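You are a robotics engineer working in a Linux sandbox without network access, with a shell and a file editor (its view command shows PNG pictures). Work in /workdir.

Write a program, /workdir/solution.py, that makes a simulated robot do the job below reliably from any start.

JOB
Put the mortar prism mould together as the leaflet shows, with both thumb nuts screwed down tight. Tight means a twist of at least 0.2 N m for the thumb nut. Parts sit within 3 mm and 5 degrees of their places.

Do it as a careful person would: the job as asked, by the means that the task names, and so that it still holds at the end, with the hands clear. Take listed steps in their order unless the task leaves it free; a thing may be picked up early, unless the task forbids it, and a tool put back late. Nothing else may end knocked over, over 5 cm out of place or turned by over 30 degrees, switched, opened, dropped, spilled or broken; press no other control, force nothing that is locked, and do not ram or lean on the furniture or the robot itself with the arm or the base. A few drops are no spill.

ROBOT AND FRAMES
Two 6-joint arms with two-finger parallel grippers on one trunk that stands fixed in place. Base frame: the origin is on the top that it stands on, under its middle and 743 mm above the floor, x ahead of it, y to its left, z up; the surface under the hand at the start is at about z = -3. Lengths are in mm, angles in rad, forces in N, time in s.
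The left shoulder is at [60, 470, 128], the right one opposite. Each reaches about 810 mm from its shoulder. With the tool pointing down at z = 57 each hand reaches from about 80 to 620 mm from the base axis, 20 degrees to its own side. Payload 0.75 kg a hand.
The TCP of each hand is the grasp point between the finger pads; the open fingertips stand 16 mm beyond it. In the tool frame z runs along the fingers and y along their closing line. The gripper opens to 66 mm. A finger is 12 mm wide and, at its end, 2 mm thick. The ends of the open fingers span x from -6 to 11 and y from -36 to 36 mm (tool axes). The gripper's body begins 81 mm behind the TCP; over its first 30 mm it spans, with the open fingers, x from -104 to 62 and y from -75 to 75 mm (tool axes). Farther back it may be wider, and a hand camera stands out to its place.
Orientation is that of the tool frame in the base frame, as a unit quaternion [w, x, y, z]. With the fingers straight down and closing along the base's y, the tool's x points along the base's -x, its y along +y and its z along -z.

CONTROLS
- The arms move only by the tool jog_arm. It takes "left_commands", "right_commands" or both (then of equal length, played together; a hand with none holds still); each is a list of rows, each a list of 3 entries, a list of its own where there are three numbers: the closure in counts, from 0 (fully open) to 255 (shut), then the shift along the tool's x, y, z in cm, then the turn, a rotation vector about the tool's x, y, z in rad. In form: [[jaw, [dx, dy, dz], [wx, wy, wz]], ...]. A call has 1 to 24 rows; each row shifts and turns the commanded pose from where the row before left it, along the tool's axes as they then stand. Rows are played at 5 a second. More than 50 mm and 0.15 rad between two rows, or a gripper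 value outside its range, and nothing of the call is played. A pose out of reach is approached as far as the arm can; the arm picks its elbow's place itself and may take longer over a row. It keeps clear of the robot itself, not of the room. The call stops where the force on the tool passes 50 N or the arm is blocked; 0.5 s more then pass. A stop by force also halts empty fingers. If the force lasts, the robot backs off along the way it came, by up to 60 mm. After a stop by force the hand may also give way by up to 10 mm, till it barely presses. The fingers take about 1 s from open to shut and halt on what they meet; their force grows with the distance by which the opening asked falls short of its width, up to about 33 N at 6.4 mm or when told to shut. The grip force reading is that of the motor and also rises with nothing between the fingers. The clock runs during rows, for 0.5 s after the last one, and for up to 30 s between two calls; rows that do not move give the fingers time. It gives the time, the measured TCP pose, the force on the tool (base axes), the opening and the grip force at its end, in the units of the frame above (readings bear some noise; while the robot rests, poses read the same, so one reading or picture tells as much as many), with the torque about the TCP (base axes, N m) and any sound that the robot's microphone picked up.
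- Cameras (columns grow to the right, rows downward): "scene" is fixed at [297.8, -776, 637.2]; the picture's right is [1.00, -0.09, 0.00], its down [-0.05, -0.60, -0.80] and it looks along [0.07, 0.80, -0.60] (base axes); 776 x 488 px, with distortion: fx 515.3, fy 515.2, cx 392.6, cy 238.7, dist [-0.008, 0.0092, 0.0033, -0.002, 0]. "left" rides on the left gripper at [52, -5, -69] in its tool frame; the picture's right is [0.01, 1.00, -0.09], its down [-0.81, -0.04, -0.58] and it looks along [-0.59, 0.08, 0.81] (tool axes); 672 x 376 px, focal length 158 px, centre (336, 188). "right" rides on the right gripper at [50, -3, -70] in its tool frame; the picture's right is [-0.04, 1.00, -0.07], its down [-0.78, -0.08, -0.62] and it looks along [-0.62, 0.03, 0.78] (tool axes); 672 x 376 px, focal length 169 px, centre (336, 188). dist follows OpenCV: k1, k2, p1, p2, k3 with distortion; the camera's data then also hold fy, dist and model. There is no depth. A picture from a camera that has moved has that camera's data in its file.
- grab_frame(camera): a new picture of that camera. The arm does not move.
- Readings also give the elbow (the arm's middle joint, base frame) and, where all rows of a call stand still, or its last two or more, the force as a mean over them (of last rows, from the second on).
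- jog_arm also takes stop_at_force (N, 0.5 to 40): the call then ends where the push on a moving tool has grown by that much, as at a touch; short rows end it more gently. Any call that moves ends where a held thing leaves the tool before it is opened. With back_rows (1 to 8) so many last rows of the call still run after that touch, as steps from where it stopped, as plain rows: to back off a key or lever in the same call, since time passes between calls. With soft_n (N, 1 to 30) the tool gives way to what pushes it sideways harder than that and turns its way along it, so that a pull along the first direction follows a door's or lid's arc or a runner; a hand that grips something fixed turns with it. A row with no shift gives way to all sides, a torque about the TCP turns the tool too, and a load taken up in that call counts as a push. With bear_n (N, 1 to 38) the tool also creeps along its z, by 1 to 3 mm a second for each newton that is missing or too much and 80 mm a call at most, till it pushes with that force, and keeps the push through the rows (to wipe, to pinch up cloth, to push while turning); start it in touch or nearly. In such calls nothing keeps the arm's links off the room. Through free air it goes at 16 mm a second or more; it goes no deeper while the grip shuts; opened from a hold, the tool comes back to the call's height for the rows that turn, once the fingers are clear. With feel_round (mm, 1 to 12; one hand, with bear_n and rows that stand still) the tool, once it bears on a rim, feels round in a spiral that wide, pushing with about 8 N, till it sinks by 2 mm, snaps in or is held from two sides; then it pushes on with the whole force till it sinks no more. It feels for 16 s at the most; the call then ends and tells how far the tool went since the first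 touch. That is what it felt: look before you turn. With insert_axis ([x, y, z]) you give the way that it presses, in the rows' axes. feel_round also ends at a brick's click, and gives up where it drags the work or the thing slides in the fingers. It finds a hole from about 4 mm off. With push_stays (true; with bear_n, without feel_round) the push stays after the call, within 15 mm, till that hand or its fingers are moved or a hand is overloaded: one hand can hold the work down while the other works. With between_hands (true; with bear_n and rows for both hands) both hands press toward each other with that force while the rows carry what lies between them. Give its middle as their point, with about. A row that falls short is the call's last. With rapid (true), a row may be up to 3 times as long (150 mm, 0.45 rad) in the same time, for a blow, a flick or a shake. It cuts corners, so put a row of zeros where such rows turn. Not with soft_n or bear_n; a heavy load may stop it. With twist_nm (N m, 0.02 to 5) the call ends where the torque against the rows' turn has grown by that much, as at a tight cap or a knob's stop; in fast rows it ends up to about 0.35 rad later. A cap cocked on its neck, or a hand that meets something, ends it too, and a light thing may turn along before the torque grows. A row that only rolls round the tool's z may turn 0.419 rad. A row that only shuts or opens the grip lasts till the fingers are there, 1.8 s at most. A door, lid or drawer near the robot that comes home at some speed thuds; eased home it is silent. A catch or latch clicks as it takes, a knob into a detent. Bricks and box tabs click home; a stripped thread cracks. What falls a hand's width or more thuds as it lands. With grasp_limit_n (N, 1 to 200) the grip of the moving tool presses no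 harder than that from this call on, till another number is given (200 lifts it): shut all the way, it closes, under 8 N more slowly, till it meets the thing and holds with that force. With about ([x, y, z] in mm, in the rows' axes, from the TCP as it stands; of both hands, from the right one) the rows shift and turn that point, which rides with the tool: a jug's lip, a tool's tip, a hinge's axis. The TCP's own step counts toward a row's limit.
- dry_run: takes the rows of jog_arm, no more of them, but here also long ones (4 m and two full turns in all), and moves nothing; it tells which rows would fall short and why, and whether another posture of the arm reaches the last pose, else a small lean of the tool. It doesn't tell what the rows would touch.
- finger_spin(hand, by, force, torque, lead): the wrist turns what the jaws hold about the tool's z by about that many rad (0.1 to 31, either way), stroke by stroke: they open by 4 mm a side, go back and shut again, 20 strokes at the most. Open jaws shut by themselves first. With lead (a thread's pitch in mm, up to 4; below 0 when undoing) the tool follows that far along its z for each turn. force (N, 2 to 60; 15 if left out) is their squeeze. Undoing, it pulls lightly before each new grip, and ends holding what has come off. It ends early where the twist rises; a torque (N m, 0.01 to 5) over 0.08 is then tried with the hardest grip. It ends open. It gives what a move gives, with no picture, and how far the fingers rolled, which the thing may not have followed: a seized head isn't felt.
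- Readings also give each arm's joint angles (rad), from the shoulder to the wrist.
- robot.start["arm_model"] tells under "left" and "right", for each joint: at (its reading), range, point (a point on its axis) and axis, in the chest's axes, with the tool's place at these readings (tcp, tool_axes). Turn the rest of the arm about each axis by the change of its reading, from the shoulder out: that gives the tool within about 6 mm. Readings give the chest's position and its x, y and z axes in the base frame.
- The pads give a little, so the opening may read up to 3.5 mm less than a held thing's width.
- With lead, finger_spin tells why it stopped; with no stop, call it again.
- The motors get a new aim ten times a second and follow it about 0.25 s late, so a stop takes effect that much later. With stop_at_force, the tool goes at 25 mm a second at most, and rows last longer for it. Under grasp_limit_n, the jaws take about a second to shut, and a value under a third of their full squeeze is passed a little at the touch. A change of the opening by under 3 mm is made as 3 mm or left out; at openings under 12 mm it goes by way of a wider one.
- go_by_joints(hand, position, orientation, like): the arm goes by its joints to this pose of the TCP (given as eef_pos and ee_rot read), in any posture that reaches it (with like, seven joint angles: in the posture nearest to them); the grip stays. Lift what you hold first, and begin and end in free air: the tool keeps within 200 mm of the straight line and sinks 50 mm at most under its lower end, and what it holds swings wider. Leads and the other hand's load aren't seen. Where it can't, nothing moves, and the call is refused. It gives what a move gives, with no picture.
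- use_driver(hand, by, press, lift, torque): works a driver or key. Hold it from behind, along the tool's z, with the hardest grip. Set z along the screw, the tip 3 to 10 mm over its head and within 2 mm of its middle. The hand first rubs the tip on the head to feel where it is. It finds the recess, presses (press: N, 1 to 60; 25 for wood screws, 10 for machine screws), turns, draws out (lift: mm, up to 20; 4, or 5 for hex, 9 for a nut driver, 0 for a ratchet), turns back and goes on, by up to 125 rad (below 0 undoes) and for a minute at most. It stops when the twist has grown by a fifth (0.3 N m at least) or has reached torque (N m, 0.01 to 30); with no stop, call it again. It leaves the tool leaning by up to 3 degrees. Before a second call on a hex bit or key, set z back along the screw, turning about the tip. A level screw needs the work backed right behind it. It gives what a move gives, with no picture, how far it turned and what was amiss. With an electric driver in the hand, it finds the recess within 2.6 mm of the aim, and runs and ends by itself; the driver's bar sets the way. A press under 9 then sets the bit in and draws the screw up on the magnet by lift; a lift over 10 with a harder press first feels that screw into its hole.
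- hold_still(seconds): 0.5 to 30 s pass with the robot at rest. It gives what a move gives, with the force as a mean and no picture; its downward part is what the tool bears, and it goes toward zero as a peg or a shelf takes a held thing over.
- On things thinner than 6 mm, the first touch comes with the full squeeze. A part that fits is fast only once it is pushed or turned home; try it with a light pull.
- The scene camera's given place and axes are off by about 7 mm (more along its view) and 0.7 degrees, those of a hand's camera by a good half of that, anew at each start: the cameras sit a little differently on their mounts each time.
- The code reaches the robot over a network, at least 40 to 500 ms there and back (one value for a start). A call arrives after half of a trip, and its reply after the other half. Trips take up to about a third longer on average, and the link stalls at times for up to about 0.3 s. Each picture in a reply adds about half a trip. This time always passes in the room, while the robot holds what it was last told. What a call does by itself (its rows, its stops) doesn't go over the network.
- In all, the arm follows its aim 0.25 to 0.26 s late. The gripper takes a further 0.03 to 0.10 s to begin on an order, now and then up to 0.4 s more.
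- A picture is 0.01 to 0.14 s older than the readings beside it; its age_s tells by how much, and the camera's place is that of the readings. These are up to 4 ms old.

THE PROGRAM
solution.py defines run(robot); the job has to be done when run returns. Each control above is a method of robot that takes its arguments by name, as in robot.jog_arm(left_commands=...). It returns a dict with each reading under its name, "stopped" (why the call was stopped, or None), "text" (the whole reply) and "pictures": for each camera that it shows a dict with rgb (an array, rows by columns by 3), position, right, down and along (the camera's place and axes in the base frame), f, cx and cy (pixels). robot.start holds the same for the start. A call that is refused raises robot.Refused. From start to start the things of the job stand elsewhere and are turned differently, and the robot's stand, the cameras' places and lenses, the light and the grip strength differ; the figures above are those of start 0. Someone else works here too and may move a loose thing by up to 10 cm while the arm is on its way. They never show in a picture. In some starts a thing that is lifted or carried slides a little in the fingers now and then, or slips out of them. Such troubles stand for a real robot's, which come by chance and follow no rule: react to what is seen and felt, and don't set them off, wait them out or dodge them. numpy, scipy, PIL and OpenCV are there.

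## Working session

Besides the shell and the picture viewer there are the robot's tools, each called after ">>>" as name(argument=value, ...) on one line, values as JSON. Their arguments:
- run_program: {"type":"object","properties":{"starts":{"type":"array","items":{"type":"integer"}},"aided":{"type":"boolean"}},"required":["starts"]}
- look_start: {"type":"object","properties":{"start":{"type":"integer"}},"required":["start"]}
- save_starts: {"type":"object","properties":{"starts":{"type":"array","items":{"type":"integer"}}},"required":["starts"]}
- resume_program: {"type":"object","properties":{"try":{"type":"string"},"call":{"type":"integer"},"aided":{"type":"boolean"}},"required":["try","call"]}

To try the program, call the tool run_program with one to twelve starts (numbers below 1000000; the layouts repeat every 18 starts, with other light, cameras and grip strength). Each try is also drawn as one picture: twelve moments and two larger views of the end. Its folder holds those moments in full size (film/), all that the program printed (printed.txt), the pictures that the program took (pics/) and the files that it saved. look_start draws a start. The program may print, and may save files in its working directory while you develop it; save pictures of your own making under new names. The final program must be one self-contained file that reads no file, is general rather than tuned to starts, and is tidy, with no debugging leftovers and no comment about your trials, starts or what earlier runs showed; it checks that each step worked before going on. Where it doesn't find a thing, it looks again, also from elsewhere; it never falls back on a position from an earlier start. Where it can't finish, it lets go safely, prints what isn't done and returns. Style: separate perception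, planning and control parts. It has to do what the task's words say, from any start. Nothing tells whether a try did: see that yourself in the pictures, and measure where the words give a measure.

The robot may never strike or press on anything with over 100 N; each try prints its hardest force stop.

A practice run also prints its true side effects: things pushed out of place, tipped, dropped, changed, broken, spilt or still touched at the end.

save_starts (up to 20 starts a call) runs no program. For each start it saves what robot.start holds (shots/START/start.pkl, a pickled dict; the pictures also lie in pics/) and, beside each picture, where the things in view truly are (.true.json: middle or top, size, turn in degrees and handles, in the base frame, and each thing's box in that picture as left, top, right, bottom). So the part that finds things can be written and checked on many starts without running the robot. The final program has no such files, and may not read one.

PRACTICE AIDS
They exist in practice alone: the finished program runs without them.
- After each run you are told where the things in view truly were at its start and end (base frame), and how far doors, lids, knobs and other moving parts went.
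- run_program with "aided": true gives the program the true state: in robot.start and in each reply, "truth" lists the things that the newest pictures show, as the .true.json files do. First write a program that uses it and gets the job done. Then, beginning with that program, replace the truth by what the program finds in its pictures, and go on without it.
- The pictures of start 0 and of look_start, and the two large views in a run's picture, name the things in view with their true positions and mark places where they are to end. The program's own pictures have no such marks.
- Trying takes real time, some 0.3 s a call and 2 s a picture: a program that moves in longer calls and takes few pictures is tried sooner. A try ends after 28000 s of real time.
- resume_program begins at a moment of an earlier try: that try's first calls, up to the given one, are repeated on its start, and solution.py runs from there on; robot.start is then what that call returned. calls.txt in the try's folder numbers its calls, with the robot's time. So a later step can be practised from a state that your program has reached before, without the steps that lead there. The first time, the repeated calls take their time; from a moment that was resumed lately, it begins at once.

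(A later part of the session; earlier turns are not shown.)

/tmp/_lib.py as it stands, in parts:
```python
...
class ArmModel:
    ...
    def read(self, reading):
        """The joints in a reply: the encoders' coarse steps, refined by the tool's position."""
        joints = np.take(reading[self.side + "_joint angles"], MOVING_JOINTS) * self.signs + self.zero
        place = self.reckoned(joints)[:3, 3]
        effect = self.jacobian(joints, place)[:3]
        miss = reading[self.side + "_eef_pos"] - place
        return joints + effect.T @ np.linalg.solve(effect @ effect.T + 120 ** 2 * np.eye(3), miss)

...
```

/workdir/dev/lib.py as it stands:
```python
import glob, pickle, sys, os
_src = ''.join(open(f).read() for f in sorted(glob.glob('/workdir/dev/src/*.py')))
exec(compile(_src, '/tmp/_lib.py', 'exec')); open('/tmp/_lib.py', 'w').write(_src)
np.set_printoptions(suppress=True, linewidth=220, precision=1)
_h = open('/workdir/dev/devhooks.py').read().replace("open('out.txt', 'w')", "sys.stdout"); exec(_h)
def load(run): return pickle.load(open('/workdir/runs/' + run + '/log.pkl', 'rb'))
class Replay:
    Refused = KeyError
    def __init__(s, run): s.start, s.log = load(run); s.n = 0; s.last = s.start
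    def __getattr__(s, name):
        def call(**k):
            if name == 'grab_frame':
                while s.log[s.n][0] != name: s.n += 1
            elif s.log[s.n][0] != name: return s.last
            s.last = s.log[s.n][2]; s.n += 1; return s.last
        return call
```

View /workdir/runs/016_start7/film.png

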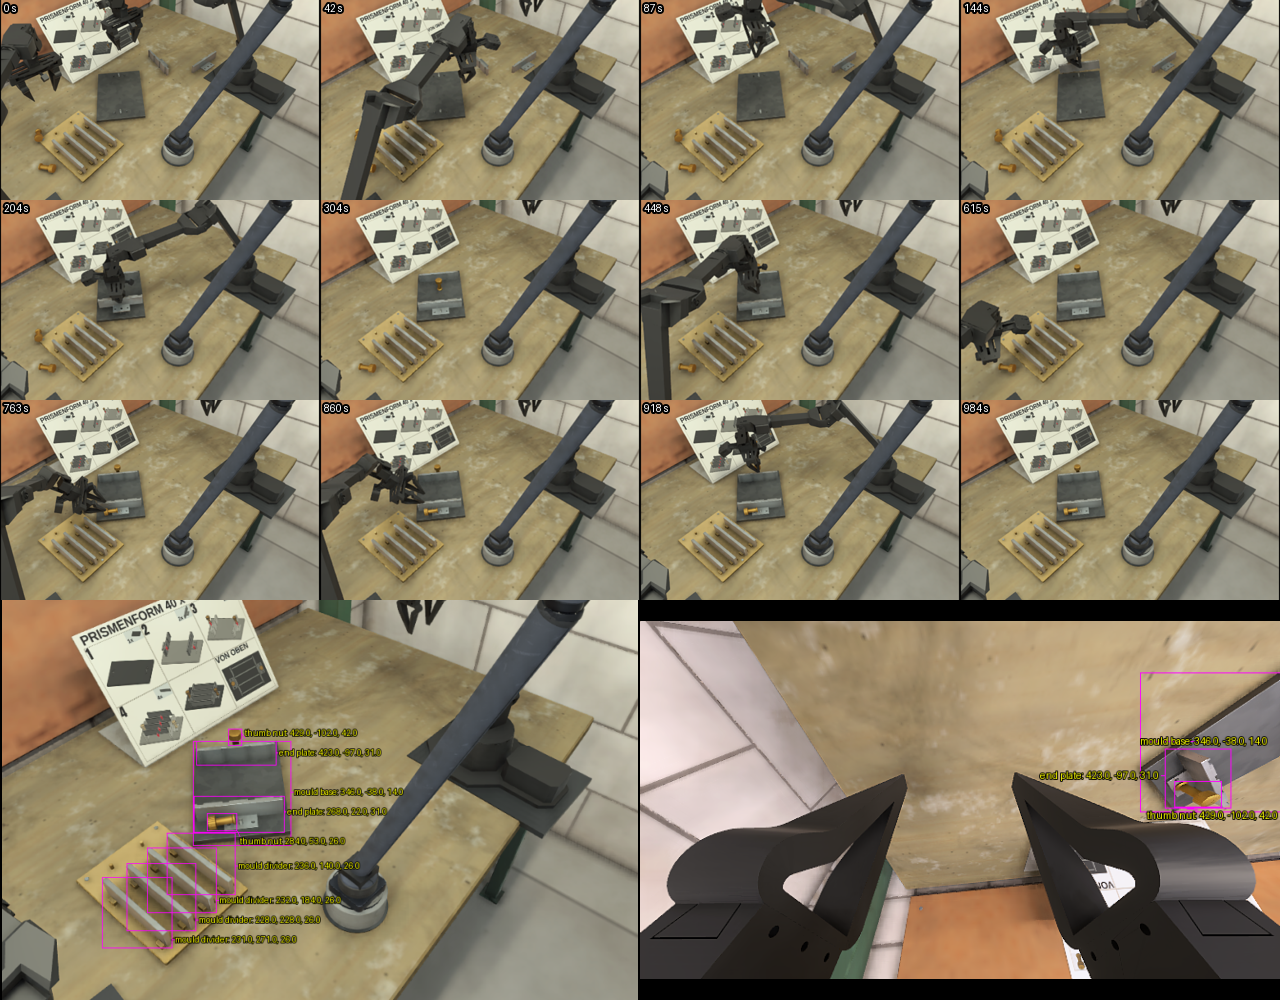

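```bash
cd /workdir/runs && grep -n -B32 "stroke -2.85433 2.85433 tilt 2.1" 016_start7/out.txt | cut -c1-200; grep -n -B22 "stroke -2.85433 2.85433 tilt 1.8" 016_start7/out.txt | cut -c1-200; cd ../dev; python3 - <<'EOF'
exec(open('lib.py').read())
st,log=load('016_start7')
for a,b,s in ((228,240,'right'),(522,531,'left')):
  for i in range(a,b):
    n,k,r=log[i]
    if n=='jog_arm': print(i+1,len(k[s+'_commands']),np.round(k[s+'_commands'][0][2],2),r[s+'_eef_pos'],r[s+'_ft_force'],r[s+'_moment'],r[s+'_gripper_width'],r[s+'_finger_force'],r[s+'_joint angles'])
EOF
```

```text
550-DELIVER thumb nut 507 [('left', 0, array([262.,  27.,  13.]))]
551-       swung left [-1.13  0.64  1.04 -0.04  1.44 -0.5 ] [267.2 29.1 134.0 | 56.78 169.27 0.06]
552-       nudge [-5.5 -2.9 -0.0 | -0.54 0.47 -0.51] rise -14.0 stir 0.0 z 124.3 press -1.7 [0.8 0.4 0.6] [ -4.  -1.  16. -14.  -6.   7.]
553-       nudge [0.8 -4.5 -0.0 | -1.06 -0.20 0.02] rise -14.0 stir 0.0 z 108.9 press -1.3 [0.8 0.7 0.8] [ -4.  -3.  20. -15.  -8.   7.]
554-       nudge [1.2 -5.1 -0.0 | -1.26 -0.40 0.10] rise -9.3 stir 0.0 z 98.8 press -1.8 [0.8 0.9 0.9] [ -4.  -3.  18. -15. -10.   5.]
555-       nudge [1.5 -3.3 -0.0 | -0.76 -0.42 0.18] rise 0.0 stir 0.0 z 97.2 press -2.6 [0.8 0.9 0.9] [ -4.  -5.  16. -15. -10.   3.]
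556-  [061] load 0.80 [-0.4 -0.0 0.4 | 0.17 0.79 -0.01] 24.6
557-  [062] bearings 0.78 [-0.1 1.0 0.0 | 0.00 0.00 0.03] [-0.4 -0.4 1.3 | -0.03 -0.16 0.07]
558-       nudge [0.6 0.4 -0.0 | -0.60 -0.81 0.31] rise -9.6 stir 0.0 z 88.3 press -1.7 [0.8 0.3 0.8] [ -4.  -7.  27. -13. -16.  -1.]
559-       nudge [0.5 0.3 -0.0 | -0.26 -0.65 0.31] rise -4.7 stir 0.0 z 83.5 press -0.1 [0.8 0.1 0.8] [ -4.  -9.  30. -12. -18.  -2.]
560-       nudge [1.2 -1.6 -0.0 | -0.52 -0.67 0.14] rise -1.6 stir 0.0 z 81.4 press -2.2 [0.8 0.1 0.9] [ -4. -10.  29.  -9. -18.  -3.]
561-  [063] load 0.78 [-0.2 -0.0 0.3 | -0.14 -0.12 0.00] 24.6
562-  [064] bearings 0.74 [-0.2 0.5 0.0 | 0.00 0.00 0.10] [-0.2 -0.2 1.3 | 0.04 -0.10 0.03]
563-     ins h 22.3 behind 0.0
564-       nudge [0.6 -0.9 -0.0 | -0.25 -0.56 0.08] rise -2.5 stir 0.0 z 79.3 press -0.8 [0.9 0.6 0.6] [ -4. -10.  33. -14. -19.   2.]
565-     ins h 20.2 behind 0.4
566-       nudge [-0.7 -0.2 -0.0 | -0.16 -0.19 -0.12] rise -2.0 stir 0.0 z 75.1 press -0.9 [0.9 0.5 0.9] [ -4.  -9.  26. -17. -11.   4.]
567-     ins h 16.0 behind 0.0
568-       nudge [0.0 -1.8 -0.0 | -0.28 -0.25 -0.11] rise -0.0 stir 0.0 z 73.7 press -3.6 [0.9 0.5 0.9] [ -4. -12.  25. -17. -18.   7.]
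569-     ins h 14.6 behind 0.0
570-       nudge [0.1 -1.5 -0.0 | -0.25 -0.34 -0.16] rise -0.0 stir 0.0 z 73.4 press -3.5 [0.9 0.5 0.9] [ -4. -12.  25. -19. -16.  11.]
571-     ins h 14.3 behind 0.0
572-       nudge [-0.3 -0.5 -0.0 | -0.03 -0.24 -0.16] rise -2.0 stir 0.0 z 72.2 press -2.2 [0.9 0.3 0.9] [ -4. -10.  25. -20. -11.  14.]
573-     ins h 13.1 behind 0.8
574-       nudge [-0.5 1.1 -0.0 | 0.38 -0.15 -0.15] rise -2.0 stir 0.0 z 71.1 press -1.5 [0.9 0.2 0.8] [ -3.  -7.  26. -14. -12.  14.]
575-     ins h 12.0 behind 1.6
576-       nudge [1.2 1.1 -0.0 | 0.39 -0.45 -0.10] rise -2.0 stir 0.0 z 69.1 press -0.1 [0.9 0.1 0.9] [ -3.  -3.  23. -12. -12.  12.]
577-     ins h 10.0 behind 1.5
578-       nudge [0.5 0.0 -0.0 | 0.17 -0.36 0.06] rise -3.5 stir 0.0 z 65.8 press 0.2 [0.9 0.4 0.9] [ -4.  -0.  24. -14.  -8.   9.]
579-     ins h 6.7 behind 1.6
580-       nudge [-0.3 0.0 -0.0 | 0.35 -0.06 0.19] rise -3.5 stir 0.0 z 65.8 press 8.5 [0.9 0.2 0.4] [ -4.   7.  28. -15. -16.   6.]
581-   inserted 6.736878474809558
582:   stroke -2.85433 2.85433 tilt 2.1
262-       nudge [-0.4 2.2 -0.0 | -1.14 -2.09 -0.62] rise -3.8 stir 0.0 z 79.9 press -3.2 [0.6 0.1 0.8] [  7. -10.  14.  -4.  -2.   4.]
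263-     ins h 21.4 behind 0.4
264-       nudge [2.1 -3.8 -0.0 | -1.57 -1.50 -0.05] rise -0.0 stir 0.0 z 79.9 press -4.1 [0.8 0.1 0.3] [  6. -13.  18.  -2.  -7.   3.]
265-     ins h 21.5 behind 0.4
266-       nudge [0.9 -0.7 -0.0 | -0.30 -0.70 -0.13] rise -2.1 stir 0.0 z 76.8 press -3.3 [0.9 0.1 0.7] [  6. -13.  16.   0.  -5.   1.]
267-     ins h 18.3 behind 0.0
268-       nudge [1.2 1.8 -0.0 | 0.27 -0.59 0.07] rise -0.0 stir 0.0 z 75.4 press -2.8 [0.9 0.1 0.9] [  7. -13.  12.   1.  -2.   1.]
269-     ins h 16.9 behind 0.0
270-       nudge [-0.1 0.8 -0.0 | -0.04 -0.27 0.07] rise -2.0 stir 0.0 z 73.7 press -4.0 [1. 0. 1.] [  6. -10.  10.   3.  -1.  -1.]
271-     ins h 15.2 behind 0.3
272-       nudge [-0.0 0.6 -0.0 | -0.14 -0.18 0.05] rise -2.0 stir 0.0 z 70.7 press -3.8 [1.  0.2 1. ] [ 6. -7.  5. -0.  1.  1.]
273-     ins h 12.2 behind 0.0
274-       nudge [1.1 -0.1 -0.0 | -0.37 -0.35 -0.02] rise -2.0 stir 0.0 z 70.6 press -3.1 [1.  0.1 0.7] [ 7. -3.  7. -5. -3.  2.]
275-     ins h 12.1 behind 1.9
276-       nudge [0.7 -0.8 -0.0 | -0.58 -0.29 0.02] rise -2.0 stir 0.0 z 69.6 press -3.2 [1.  0.3 0.3] [ 6.  0. 10.  0. -3.  5.]
277-     ins h 11.1 behind 2.8
278-       nudge [-0.6 0.3 -0.0 | -0.19 0.01 -0.25] rise -3.5 stir 0.0 z 65.8 press -2.3 [1.  0.7 0.3] [ 5. -1. 16.  3.  1.  6.]
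279-     ins h 7.3 behind 2.1
280-       nudge [-0.0 0.0 -0.0 | -0.04 -0.06 -0.20] rise -3.5 stir 0.0 z 65.8 press -0.1 [1.  0.3 0.1] [ 5.  3. 24.  2. -5. 10.]
281-     ins h 7.3 behind 5.4
282-       nudge [-0.0 0.0 -0.0 | -0.04 -0.06 -0.20] rise -3.5 stir 0.0 z 65.6 press 7.8 [1.  0.1 0.5] [ 5. 12. 25.  2.  3.  4.]
283-   inserted 7.157134301418509
284:   stroke -2.85433 2.85433 tilt 1.8
229 1 [0. 0. 0.] [427.2, -103.4, 76.6] [-0.7, -1.6, 0.8] [-0.12, 0.04, -0.09] 24.8 30.0 [0.798, 0.613, 0.0, 1.169, -0.035, 1.34, -1.705]
230 1 [-0.01  0.   -0.  ] [428.2, -104.2, 75.7] [-1.0, -1.1, 0.7] [-0.01, 0.05, -0.04] 24.8 30.2 [0.798, 0.616, 0.0, 1.168, -0.044, 1.339, -1.707]
231 1 [-0.01 -0.    0.  ] [428.2, -103.9, 71.8] [1.2, 1.6, 1.6] [-0.01, 0.17, 0.1] 24.8 30.0 [0.799, 0.621, 0.0, 1.169, -0.045, 1.333, -1.705]
232 1 [-0.01 -0.    0.  ] [428.2, -103.9, 71.8] [-2.4, -4.6, 3.8] [0.11, 0.02, 0.13] 24.8 29.7 [0.799, 0.621, 0.0, 1.169, -0.045, 1.333, -1.705]
233 1 [-0.01 -0.    0.  ] [428.1, -103.9, 71.7] [8.8, 7.9, 11.7] [-0.13, 0.31, 0.11] 24.8 30.3 [0.799, 0.618, 0.0, 1.176, -0.045, 1.325, -1.696]
234 3 [ 0.    0.   -0.39] [435.7, -101.0, 71.6] [7.4, 6.7, 2.2] [0.11, -0.11, -0.23] 19.6 30.2 [0.794, 0.621, 0.0, 1.173, -0.047, 1.293, -2.836]
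235 1 [0.01 0.03 0.02] [436.1, -100.7, 71.3] [11.0, 9.0, 12.5] [-0.08, 0.19, 0.06] 19.1 30.1 [0.794, 0.618, 0.0, 1.18, -0.049, 1.283, -2.833]
236 5 [0.   0.   0.38] [428.7, -117.8, 70.5] [-13.8, -17.0, 22.0] [0.14, 0.05, 0.46] 19.1 30.1 [0.784, 0.609, 0.0, 1.197, -0.054, 1.347, -0.977]
237 5 [0.   0.   0.38] [416.8, -99.6, 69.7] [-13.3, -9.9, 14.5] [-0.3, 0.04, 0.01] 18.8 29.7 [0.817, 0.609, 0.0, 1.199, -0.035, 1.323, 0.937]
238 5 [0.   0.   0.38] [414.8, -81.6, 69.7] [-0.1, -0.7, -0.4] [0.01, 0.09, -0.16] 0.0 16.4 [0.841, 0.62, 0.0, 1.183, -0.028, 1.283, 2.361]
240 5 [-0. -0. -0.] [414.8, -81.6, 69.7] [-0.9, 0.2, 1.2] [0.02, 0.06, -0.12] 0.0 15.7 [0.841, 0.62, 0.0, 1.183, -0.028, 1.283, 2.361]
523 1 [-0.  0.  0.] [258.6, 27.8, 78.1] [1.4, -2.4, 2.5] [0.13, 0.01, 0.09] 24.6 29.6 [1.131, 0.482, 0.0, 1.388, 0.047, 1.241, 0.501]
524 1 [-0.01  0.    0.  ] [258.7, 29.1, 76.1] [1.7, -2.4, 3.9] [0.14, 0.07, 0.08] 24.6 30.1 [1.131, 0.483, 0.0, 1.395, 0.044, 1.237, 0.499]
525 1 [-0.  0. -0.] [260.3, 28.6, 72.8] [0.3, -0.8, 4.2] [0.13, 0.04, 0.12] 24.6 29.6 [1.129, 0.487, 0.0, 1.4, 0.04, 1.223, 0.497]
526 1 [-0.  0. -0.] [260.4, 28.6, 72.8] [1.8, -3.0, 12.5] [0.28, 0.1, 0.08] 24.6 29.9 [1.129, 0.487, 0.0, 1.4, 0.04, 1.223, 0.496]
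527 6 [ 0.    0.   -0.39] [261.8, 17.8, 70.0] [6.1, -11.8, -0.8] [0.39, 0.23, -0.63] 21.1 29.7 [1.136, 0.496, 0.0, 1.396, 0.04, 1.175, 2.831]
528 1 [0.01 0.04 0.03] [261.9, 17.6, 70.0] [3.5, -8.2, 11.2] [0.14, 0.21, -0.01] 21.0 29.8 [1.136, 0.492, 0.0, 1.401, 0.04, 1.164, 2.838]
529 5 [0.   0.   0.37] [240.3, 13.6, 66.8] [-0.3, -2.5, 0.0] [0.13, 0.1, -0.06] 0.0 23.1 [1.173, 0.494, 0.0, 1.41, 0.058, 1.176, 1.077]
531 5 [ 0.  0. -0.] [240.3, 13.6, 66.8] [1.0, -1.3, 0.9] [0.1, 0.1, -0.14] 0.0 24.0 [1.173, 0.494, 0.0, 1.41, 0.058, 1.176, 1.077]
```

```bash
cd /workdir/runs && grep -v "nudge\|swung\|ins h\|around" 016_start2/out.txt | cut -c1-170 | sed -n '22,135p'
```

```text
SAVED 45 t=94 real 93
ROUTE end plate 45 [ 272.82 -390.67    9.3 ] [('right', (1, 10), array([164.,  18.,   4.]))]
  [000] pick 0.91 [-0.7 -0.3 0.1 | 0.02 0.09 0.14] [-0.1 -0.1 1.0 | 0.24 0.15 0.04]
  [001] pick 0.90 [-1.2 -0.3 0.1 | -0.01 0.19 0.09] [-0.2 -0.1 1.0 | 0.19 0.14 0.07]
   closed 10.6 10.813591863796097 [0.8 -1.8 0.1 | -0.46 0.16 0.15]
  [002] load 0.83 [1.8 0.1 -0.3 | -0.91 0.14 -0.34] 10.6
SAVED 63 t=131 real 108
DELIVER end plate 63 [('right', (1, 10), array([164.,  18.,   4.]))]
  [003] load 0.80 [-0.1 -0.1 -0.2 | 0.62 0.23 0.24] 10.6
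  [004] bearings 0.79 [-0.9 -0.6 0.0 | 0.00 -0.00 0.09] [-0.3 -0.5 0.1 | -0.16 0.13 -0.05]
  [005] load 0.80 [0.0 0.0 -0.1 | -0.03 0.06 0.01] 10.6
  [006] bearings 0.80 [-0.5 -0.5 0.0 | 0.01 -0.00 0.11] [-0.3 -0.3 0.0 | -0.23 0.20 -0.06]
   inserted 0.9839809917871207
  [007] bearings 0.86 [0.2 0.0 0.0 | 0.00 -0.00 -0.09] [-0.0 0.1 0.4 | -0.13 0.15 -0.04]
   left 0.89 [-0.9 0.2 0.2 | -0.16 -0.33 -0.18] ([174.0, 20.0, 28.0], -172.0, 0)
TROUBLE 93 the end plate didn't stay where it was put
     review base None [272.82  32.58   3.99] 0.89 [0.1 1.1 0.1 | 0.01 0.00 -0.09]
     review end plate None [ 337.82 -194.63    8.54] 0.84 [0.8 -1.1 -1.0 | -1.08 -0.03 0.18]
     review end plate None [183.89  20.02  22.99] 0.96 [0.1 0.1 -0.9 | -0.21 -0.41 0.02]
     review thumb nut None [476.67  45.38   2.76] 0.91 [-1.3 0.1 -0.9 | -0.47 -2.82 -0.74]
     review thumb nut None [487.75 186.9    2.8 ] 0.92 [0.2 -0.0 -0.9 | 1.14 -0.64 1.07]
SAVED 109 t=192 real 158
ROUTE end plate 109 [183.89  20.02  22.99] [('left', (0, 10), array([163.,  17.,   4.]))]
  [012] pick 0.88 [-0.1 -1.3 0.1 | 0.06 -0.08 -0.06] [-0.3 -0.0 1.2 | -0.24 0.18 -0.05]
  [013] pick 0.86 [-0.2 -1.7 0.2 | 0.04 -0.08 -0.12] [-0.3 0.1 1.4 | -0.28 0.32 -0.01]
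   closed 10.6 10.813591863796097 [0.6 -0.8 -1.5 | -0.52 0.35 0.12]
  [014] load 0.83 [-0.8 0.1 1.3 | 0.38 -0.48 0.15] 10.6
SAVED 141 t=231 real 189
DELIVER end plate 141 [('left', (0, 10), array([163.,  17.,   4.]))]
  [015] load 0.83 [-0.0 0.0 0.0 | 0.17 -0.00 0.06] 10.6
  [016] bearings 0.77 [0.2 0.9 -0.0 | -0.00 -0.00 0.02] [-0.4 -0.2 -0.4 | 0.17 0.02 0.09]
  [017] load 0.83 [0.0 0.0 0.0 | 0.06 0.01 -0.01] 10.6
  [018] bearings 0.72 [-0.4 1.2 0.0 | -0.01 -0.00 -0.45] [-0.7 0.1 0.0 | 0.19 0.34 0.06]
   inserted 1.3166601783819254
  [019] bearings 0.86 [0.9 -0.3 0.0 | -0.00 0.01 0.34] [0.2 -0.5 0.7 | -0.13 0.12 -0.00]
   left 0.88 [0.5 -0.2 0.4 | 0.10 -0.19 0.31] ([174.0, 21.0, 28.0], -172.0, 0)
SAVED 168 t=254 real 211
ROUTE end plate 168 [ 337.82 -194.63    8.54] [('right', (1, 20), array([383.,  49.,   4.]))]
  [020] pick 0.91 [-1.5 0.3 0.3 | -0.03 0.04 0.09] [-0.4 -0.0 2.3 | 0.12 0.10 0.04]
  [021] pick 0.88 [-1.7 0.4 0.2 | -0.04 0.07 0.14] [-0.3 0.1 2.0 | 0.19 0.04 0.05]
   closed 10.6 10.813591863796097 [-1.0 0.6 0.3 | -0.01 0.28 -0.01]
  [022] load 0.80 [-1.0 -0.0 -1.4 | -0.40 -0.63 -0.29] 10.6
SAVED 197 t=290 real 237
DELIVER end plate 197 [('right', (1, 20), array([383.,  49.,   4.]))]
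  [023] load 0.86 [0.2 -0.1 0.1 | -0.17 -0.15 -0.04] 10.6
  [024] bearings 0.73 [-0.2 -1.1 0.0 | -0.00 0.00 -0.06] [0.5 0.2 0.5 | -0.11 0.16 0.03]
  [025] load 0.85 [-0.0 0.0 0.0 | -0.10 0.01 -0.02] 10.6
  [026] bearings 0.77 [-0.3 -0.6 0.0 | -0.00 -0.00 0.01] [0.2 0.2 0.4 | 0.02 0.06 0.06]
   inserted 0.4605035220659657
  [027] bearings 0.88 [0.3 0.1 0.0 | -0.00 -0.00 0.03] [-0.2 -0.2 0.5 | 0.05 0.13 0.01]
   left 0.91 [0.9 0.2 0.1 | -0.08 0.39 -0.16] ([375.0, 48.0, 28.0], 8.0, 0)
TROUBLE 227 the end plate didn't stay where it was put
     review base None [273.26  32.05   4.01] 0.86 [-0.0 -0.7 0.0 | 0.01 -0.03 0.18]
     review end plate None [362.51  44.83  23.51] 0.94 [-0.4 -0.6 -0.4 | -0.23 0.57 0.03]
     review end plate 0 [183.29  20.45  23.29] 0.89 [0.1 -0.6 -0.4 | -0.04 -0.69 -0.17]
     review divider None [278.88 293.16  18.92] 0.93 [-0.6 0.5 0.4 | 5.04 -1.74 -2.69]
     review divider None [280.57 247.88  18.42] 0.93 [-0.6 0.7 0.1 | 3.70 -1.56 -2.08]
     review divider None [277.82 338.    19.41] 0.89 [0.0 -0.4 0.8 | 5.42 0.09 -0.26]
     review divider None [282.07 201.89  17.87] 0.93 [-0.9 0.2 -0.4 | 0.42 -1.32 -1.47]
     review thumb nut None [476.43  44.83   2.57] 0.90 [-0.2 -0.6 -0.2 | 0.22 1.51 0.74]
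SAVED 242 t=346 real 287
ROUTE thumb nut 242 [487.75 186.9    2.8 ] [('left', -60, array([165., 155., -10.])), ('left', 0, array([164.,  17.,   9.]))]
  [032] pick 0.73 [-1.5 0.6 5.6 | -0.33 0.19 -0.41] [-0.4 -0.2 1.3 | 0.02 -0.04 -0.00]
  [033] pick 0.77 [-2.1 -0.0 2.3 | -5.55 2.65 -0.64] [-0.2 -0.2 0.4 | 0.02 -0.01 -0.00]
   closed 25.7 26.663651171004073 [0.8 0.3 -1.6 | 0.08 0.02 -0.04]
  [034] load 0.81 [-2.2 0.0 3.3 | 0.18 -1.86 -0.35] 25.7
SAVED 262 t=385 real 326
DELIVER thumb nut 262 [('left', -60, array([165., 155., -10.])), ('left', 0, array([164.,  17.,   9.]))]
  [035] load 0.79 [-0.9 -0.1 2.2 | -0.07 1.55 0.24] 25.7
  [036] load 0.81 [-0.5 0.0 0.8 | 0.04 0.67 -0.09] 25.7
   inserted -1.0984962170213102
   left 0.66 [-0.6 -2.4 0.0 | 0.01 -0.00 -0.00] ([173.0, 151.0, 20.0], 168.0, 0)
SAVED 287 t=420 real 364
ROUTE thumb nut 287 [164.43 152.37  15.44] [('left', 0, array([164.,  17.,   9.]))]
  [037] pick 0.76 [6.1 0.3 0.0 | 0.02 -0.03 0.00] [-0.1 -0.5 0.3 | 0.16 -0.10 0.01]
  [038] pick 0.73 [6.1 0.0 -0.0 | 0.04 0.00 -0.00] [-0.1 -0.5 -0.0 | 0.12 -0.16 0.01]
   closed 25.7 26.663651171004073 [-2.0 -1.7 0.2 | 0.00 0.52 -0.41]
  [039] load 0.72 [-2.2 -0.0 -0.2 | 0.65 1.62 -0.01] 25.7
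SAVED 306 t=447 real 389
DELIVER thumb nut 306 [('left', 0, array([164.,  17.,   9.]))]
  [040] load 0.75 [-0.1 0.1 -0.0 | 0.03 -0.06 -0.03] 25.7
  [041] bearings 0.76 [-0.8 0.6 0.0 | -0.00 -0.00 -0.15] [-0.4 -0.4 1.0 | -0.00 0.06 0.05]
  [042] load 0.69 [-0.1 0.0 0.1 | 0.37 0.11 -0.02] 25.7
  [043] bearings 0.75 [-0.4 0.3 0.0 | 0.00 0.00 0.01] [-0.2 -0.2 0.9 | 0.01 0.10 0.03]
   inserted 6.487278024295719
   stroke -2.85433 2.85433 tilt 1.7
   #328 jog_arm stopped in row 2 (left hand): the held thing left the tool; the commanded pose is now the measured one ['stopped in row 2 (left hand): the held thing left
TROUBLE 328 the left arm was stopped: stopped in row 2 (left hand): the held thing left the tool; the commanded pose is now the measured one
     review base None [272.69  34.89   4.07] 0.84 [0.6 1.9 0.0 | -0.01 0.04 -1.00]
     review end plate 1 [361.91  46.04  23.82] 0.80 [0.7 -0.7 0.0 | -0.33 -0.38 0.32]
     review end plate 0 [182.65  24.43  23.72] 0.93 [0.2 0.2 -0.2 | -0.02 -0.28 0.10]
     review divider None [282.91 201.81  18.16] 0.86 [0.8 -0.1 0.3 | -0.62 0.21 1.66]
     review thumb nut None [478.35  45.25   2.88] 0.89 [1.9 0.4 0.3 | -0.14 -0.91 -0.30]
     review thumb nut 0 [162.48  22.92  41.5 ] 0.91 [0.3 -1.1 0.6 | -1.84 0.71 -0.01]
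SAVED 349 t=508 real 443
ROUTE end plate 349 [361.91  46.04  23.82] [('left', (0, 10), array([382.,  48.,   4.]))]
  [048] pick 0.91 [1.4 0.6 0.1 | -0.03 0.11 -0.36] [-0.1 -0.1 0.6 | -0.31 0.09 -0.06]
  [049] pick 0.90 [1.6 0.3 0.1 | -0.11 0.11 -0.35] [-0.1 -0.1 0.7 | -0.42 0.07 -0.10]
   closed 10.6 10.813591863796097 [0.3 2.1 0.4 | 0.87 -0.03 0.09]
  [050] load 0.78 [-2.8 0.1 -0.8 | 0.60 -1.33 0.12] 10.6
SAVED 369 t=528 real 462
DELIVER end plate 369 [('left', (0, 10), array([382.,  48.,   4.]))]
  [051] load 0.83 [0.0 0.0 -0.2 | -0.03 0.11 -0.05] 10.6
  [052] bearings 0.70 [-0.9 -0.1 0.0 | 0.00 -0.00 0.12] [-0.0 -0.5 0.4 | -0.08 0.03 0.00]
  [053] load 0.83 [0.0 -0.0 -0.1 | 0.02 0.14 -0.01] 10.6
  [054] bearings 0.68 [-0.5 -0.1 0.0 | 0.00 -0.00 -0.00] [-0.1 -0.3 0.7 | -0.18 0.12 -0.03]
   inserted 0.2905105652369988
  [055] bearings 0.83 [-0.1 -0.5 0.0 | 0.01 -0.00 -0.10] [-0.3 -0.1 0.5 | -0.22 0.25 -0.02]
   left 0.91 [1.3 -0.5 -0.0 | -0.07 0.33 -0.01] ([374.0, 49.0, 28.0], 7.0, 0)
TROUBLE 400 the end plate didn't stay where it was put
     review base None [272.48  35.05   4.12] 0.83 [1.3 0.8 0.0 | -0.01 -0.02 -0.06]
     review end plate None [361.06  45.63  23.54] 0.95 [0.2 0.4 -0.3 | -0.01 0.61 0.04]
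     review end plate 0 [182.65  24.43  23.59] 0.83 [-0.1 0.3 -0.2 | -0.01 -0.77 0.23]
     review divider None [282.4  199.96  18.41] 0.87 [-0.5 -1.9 0.2 | -3.78 -0.42 -0.24]
```

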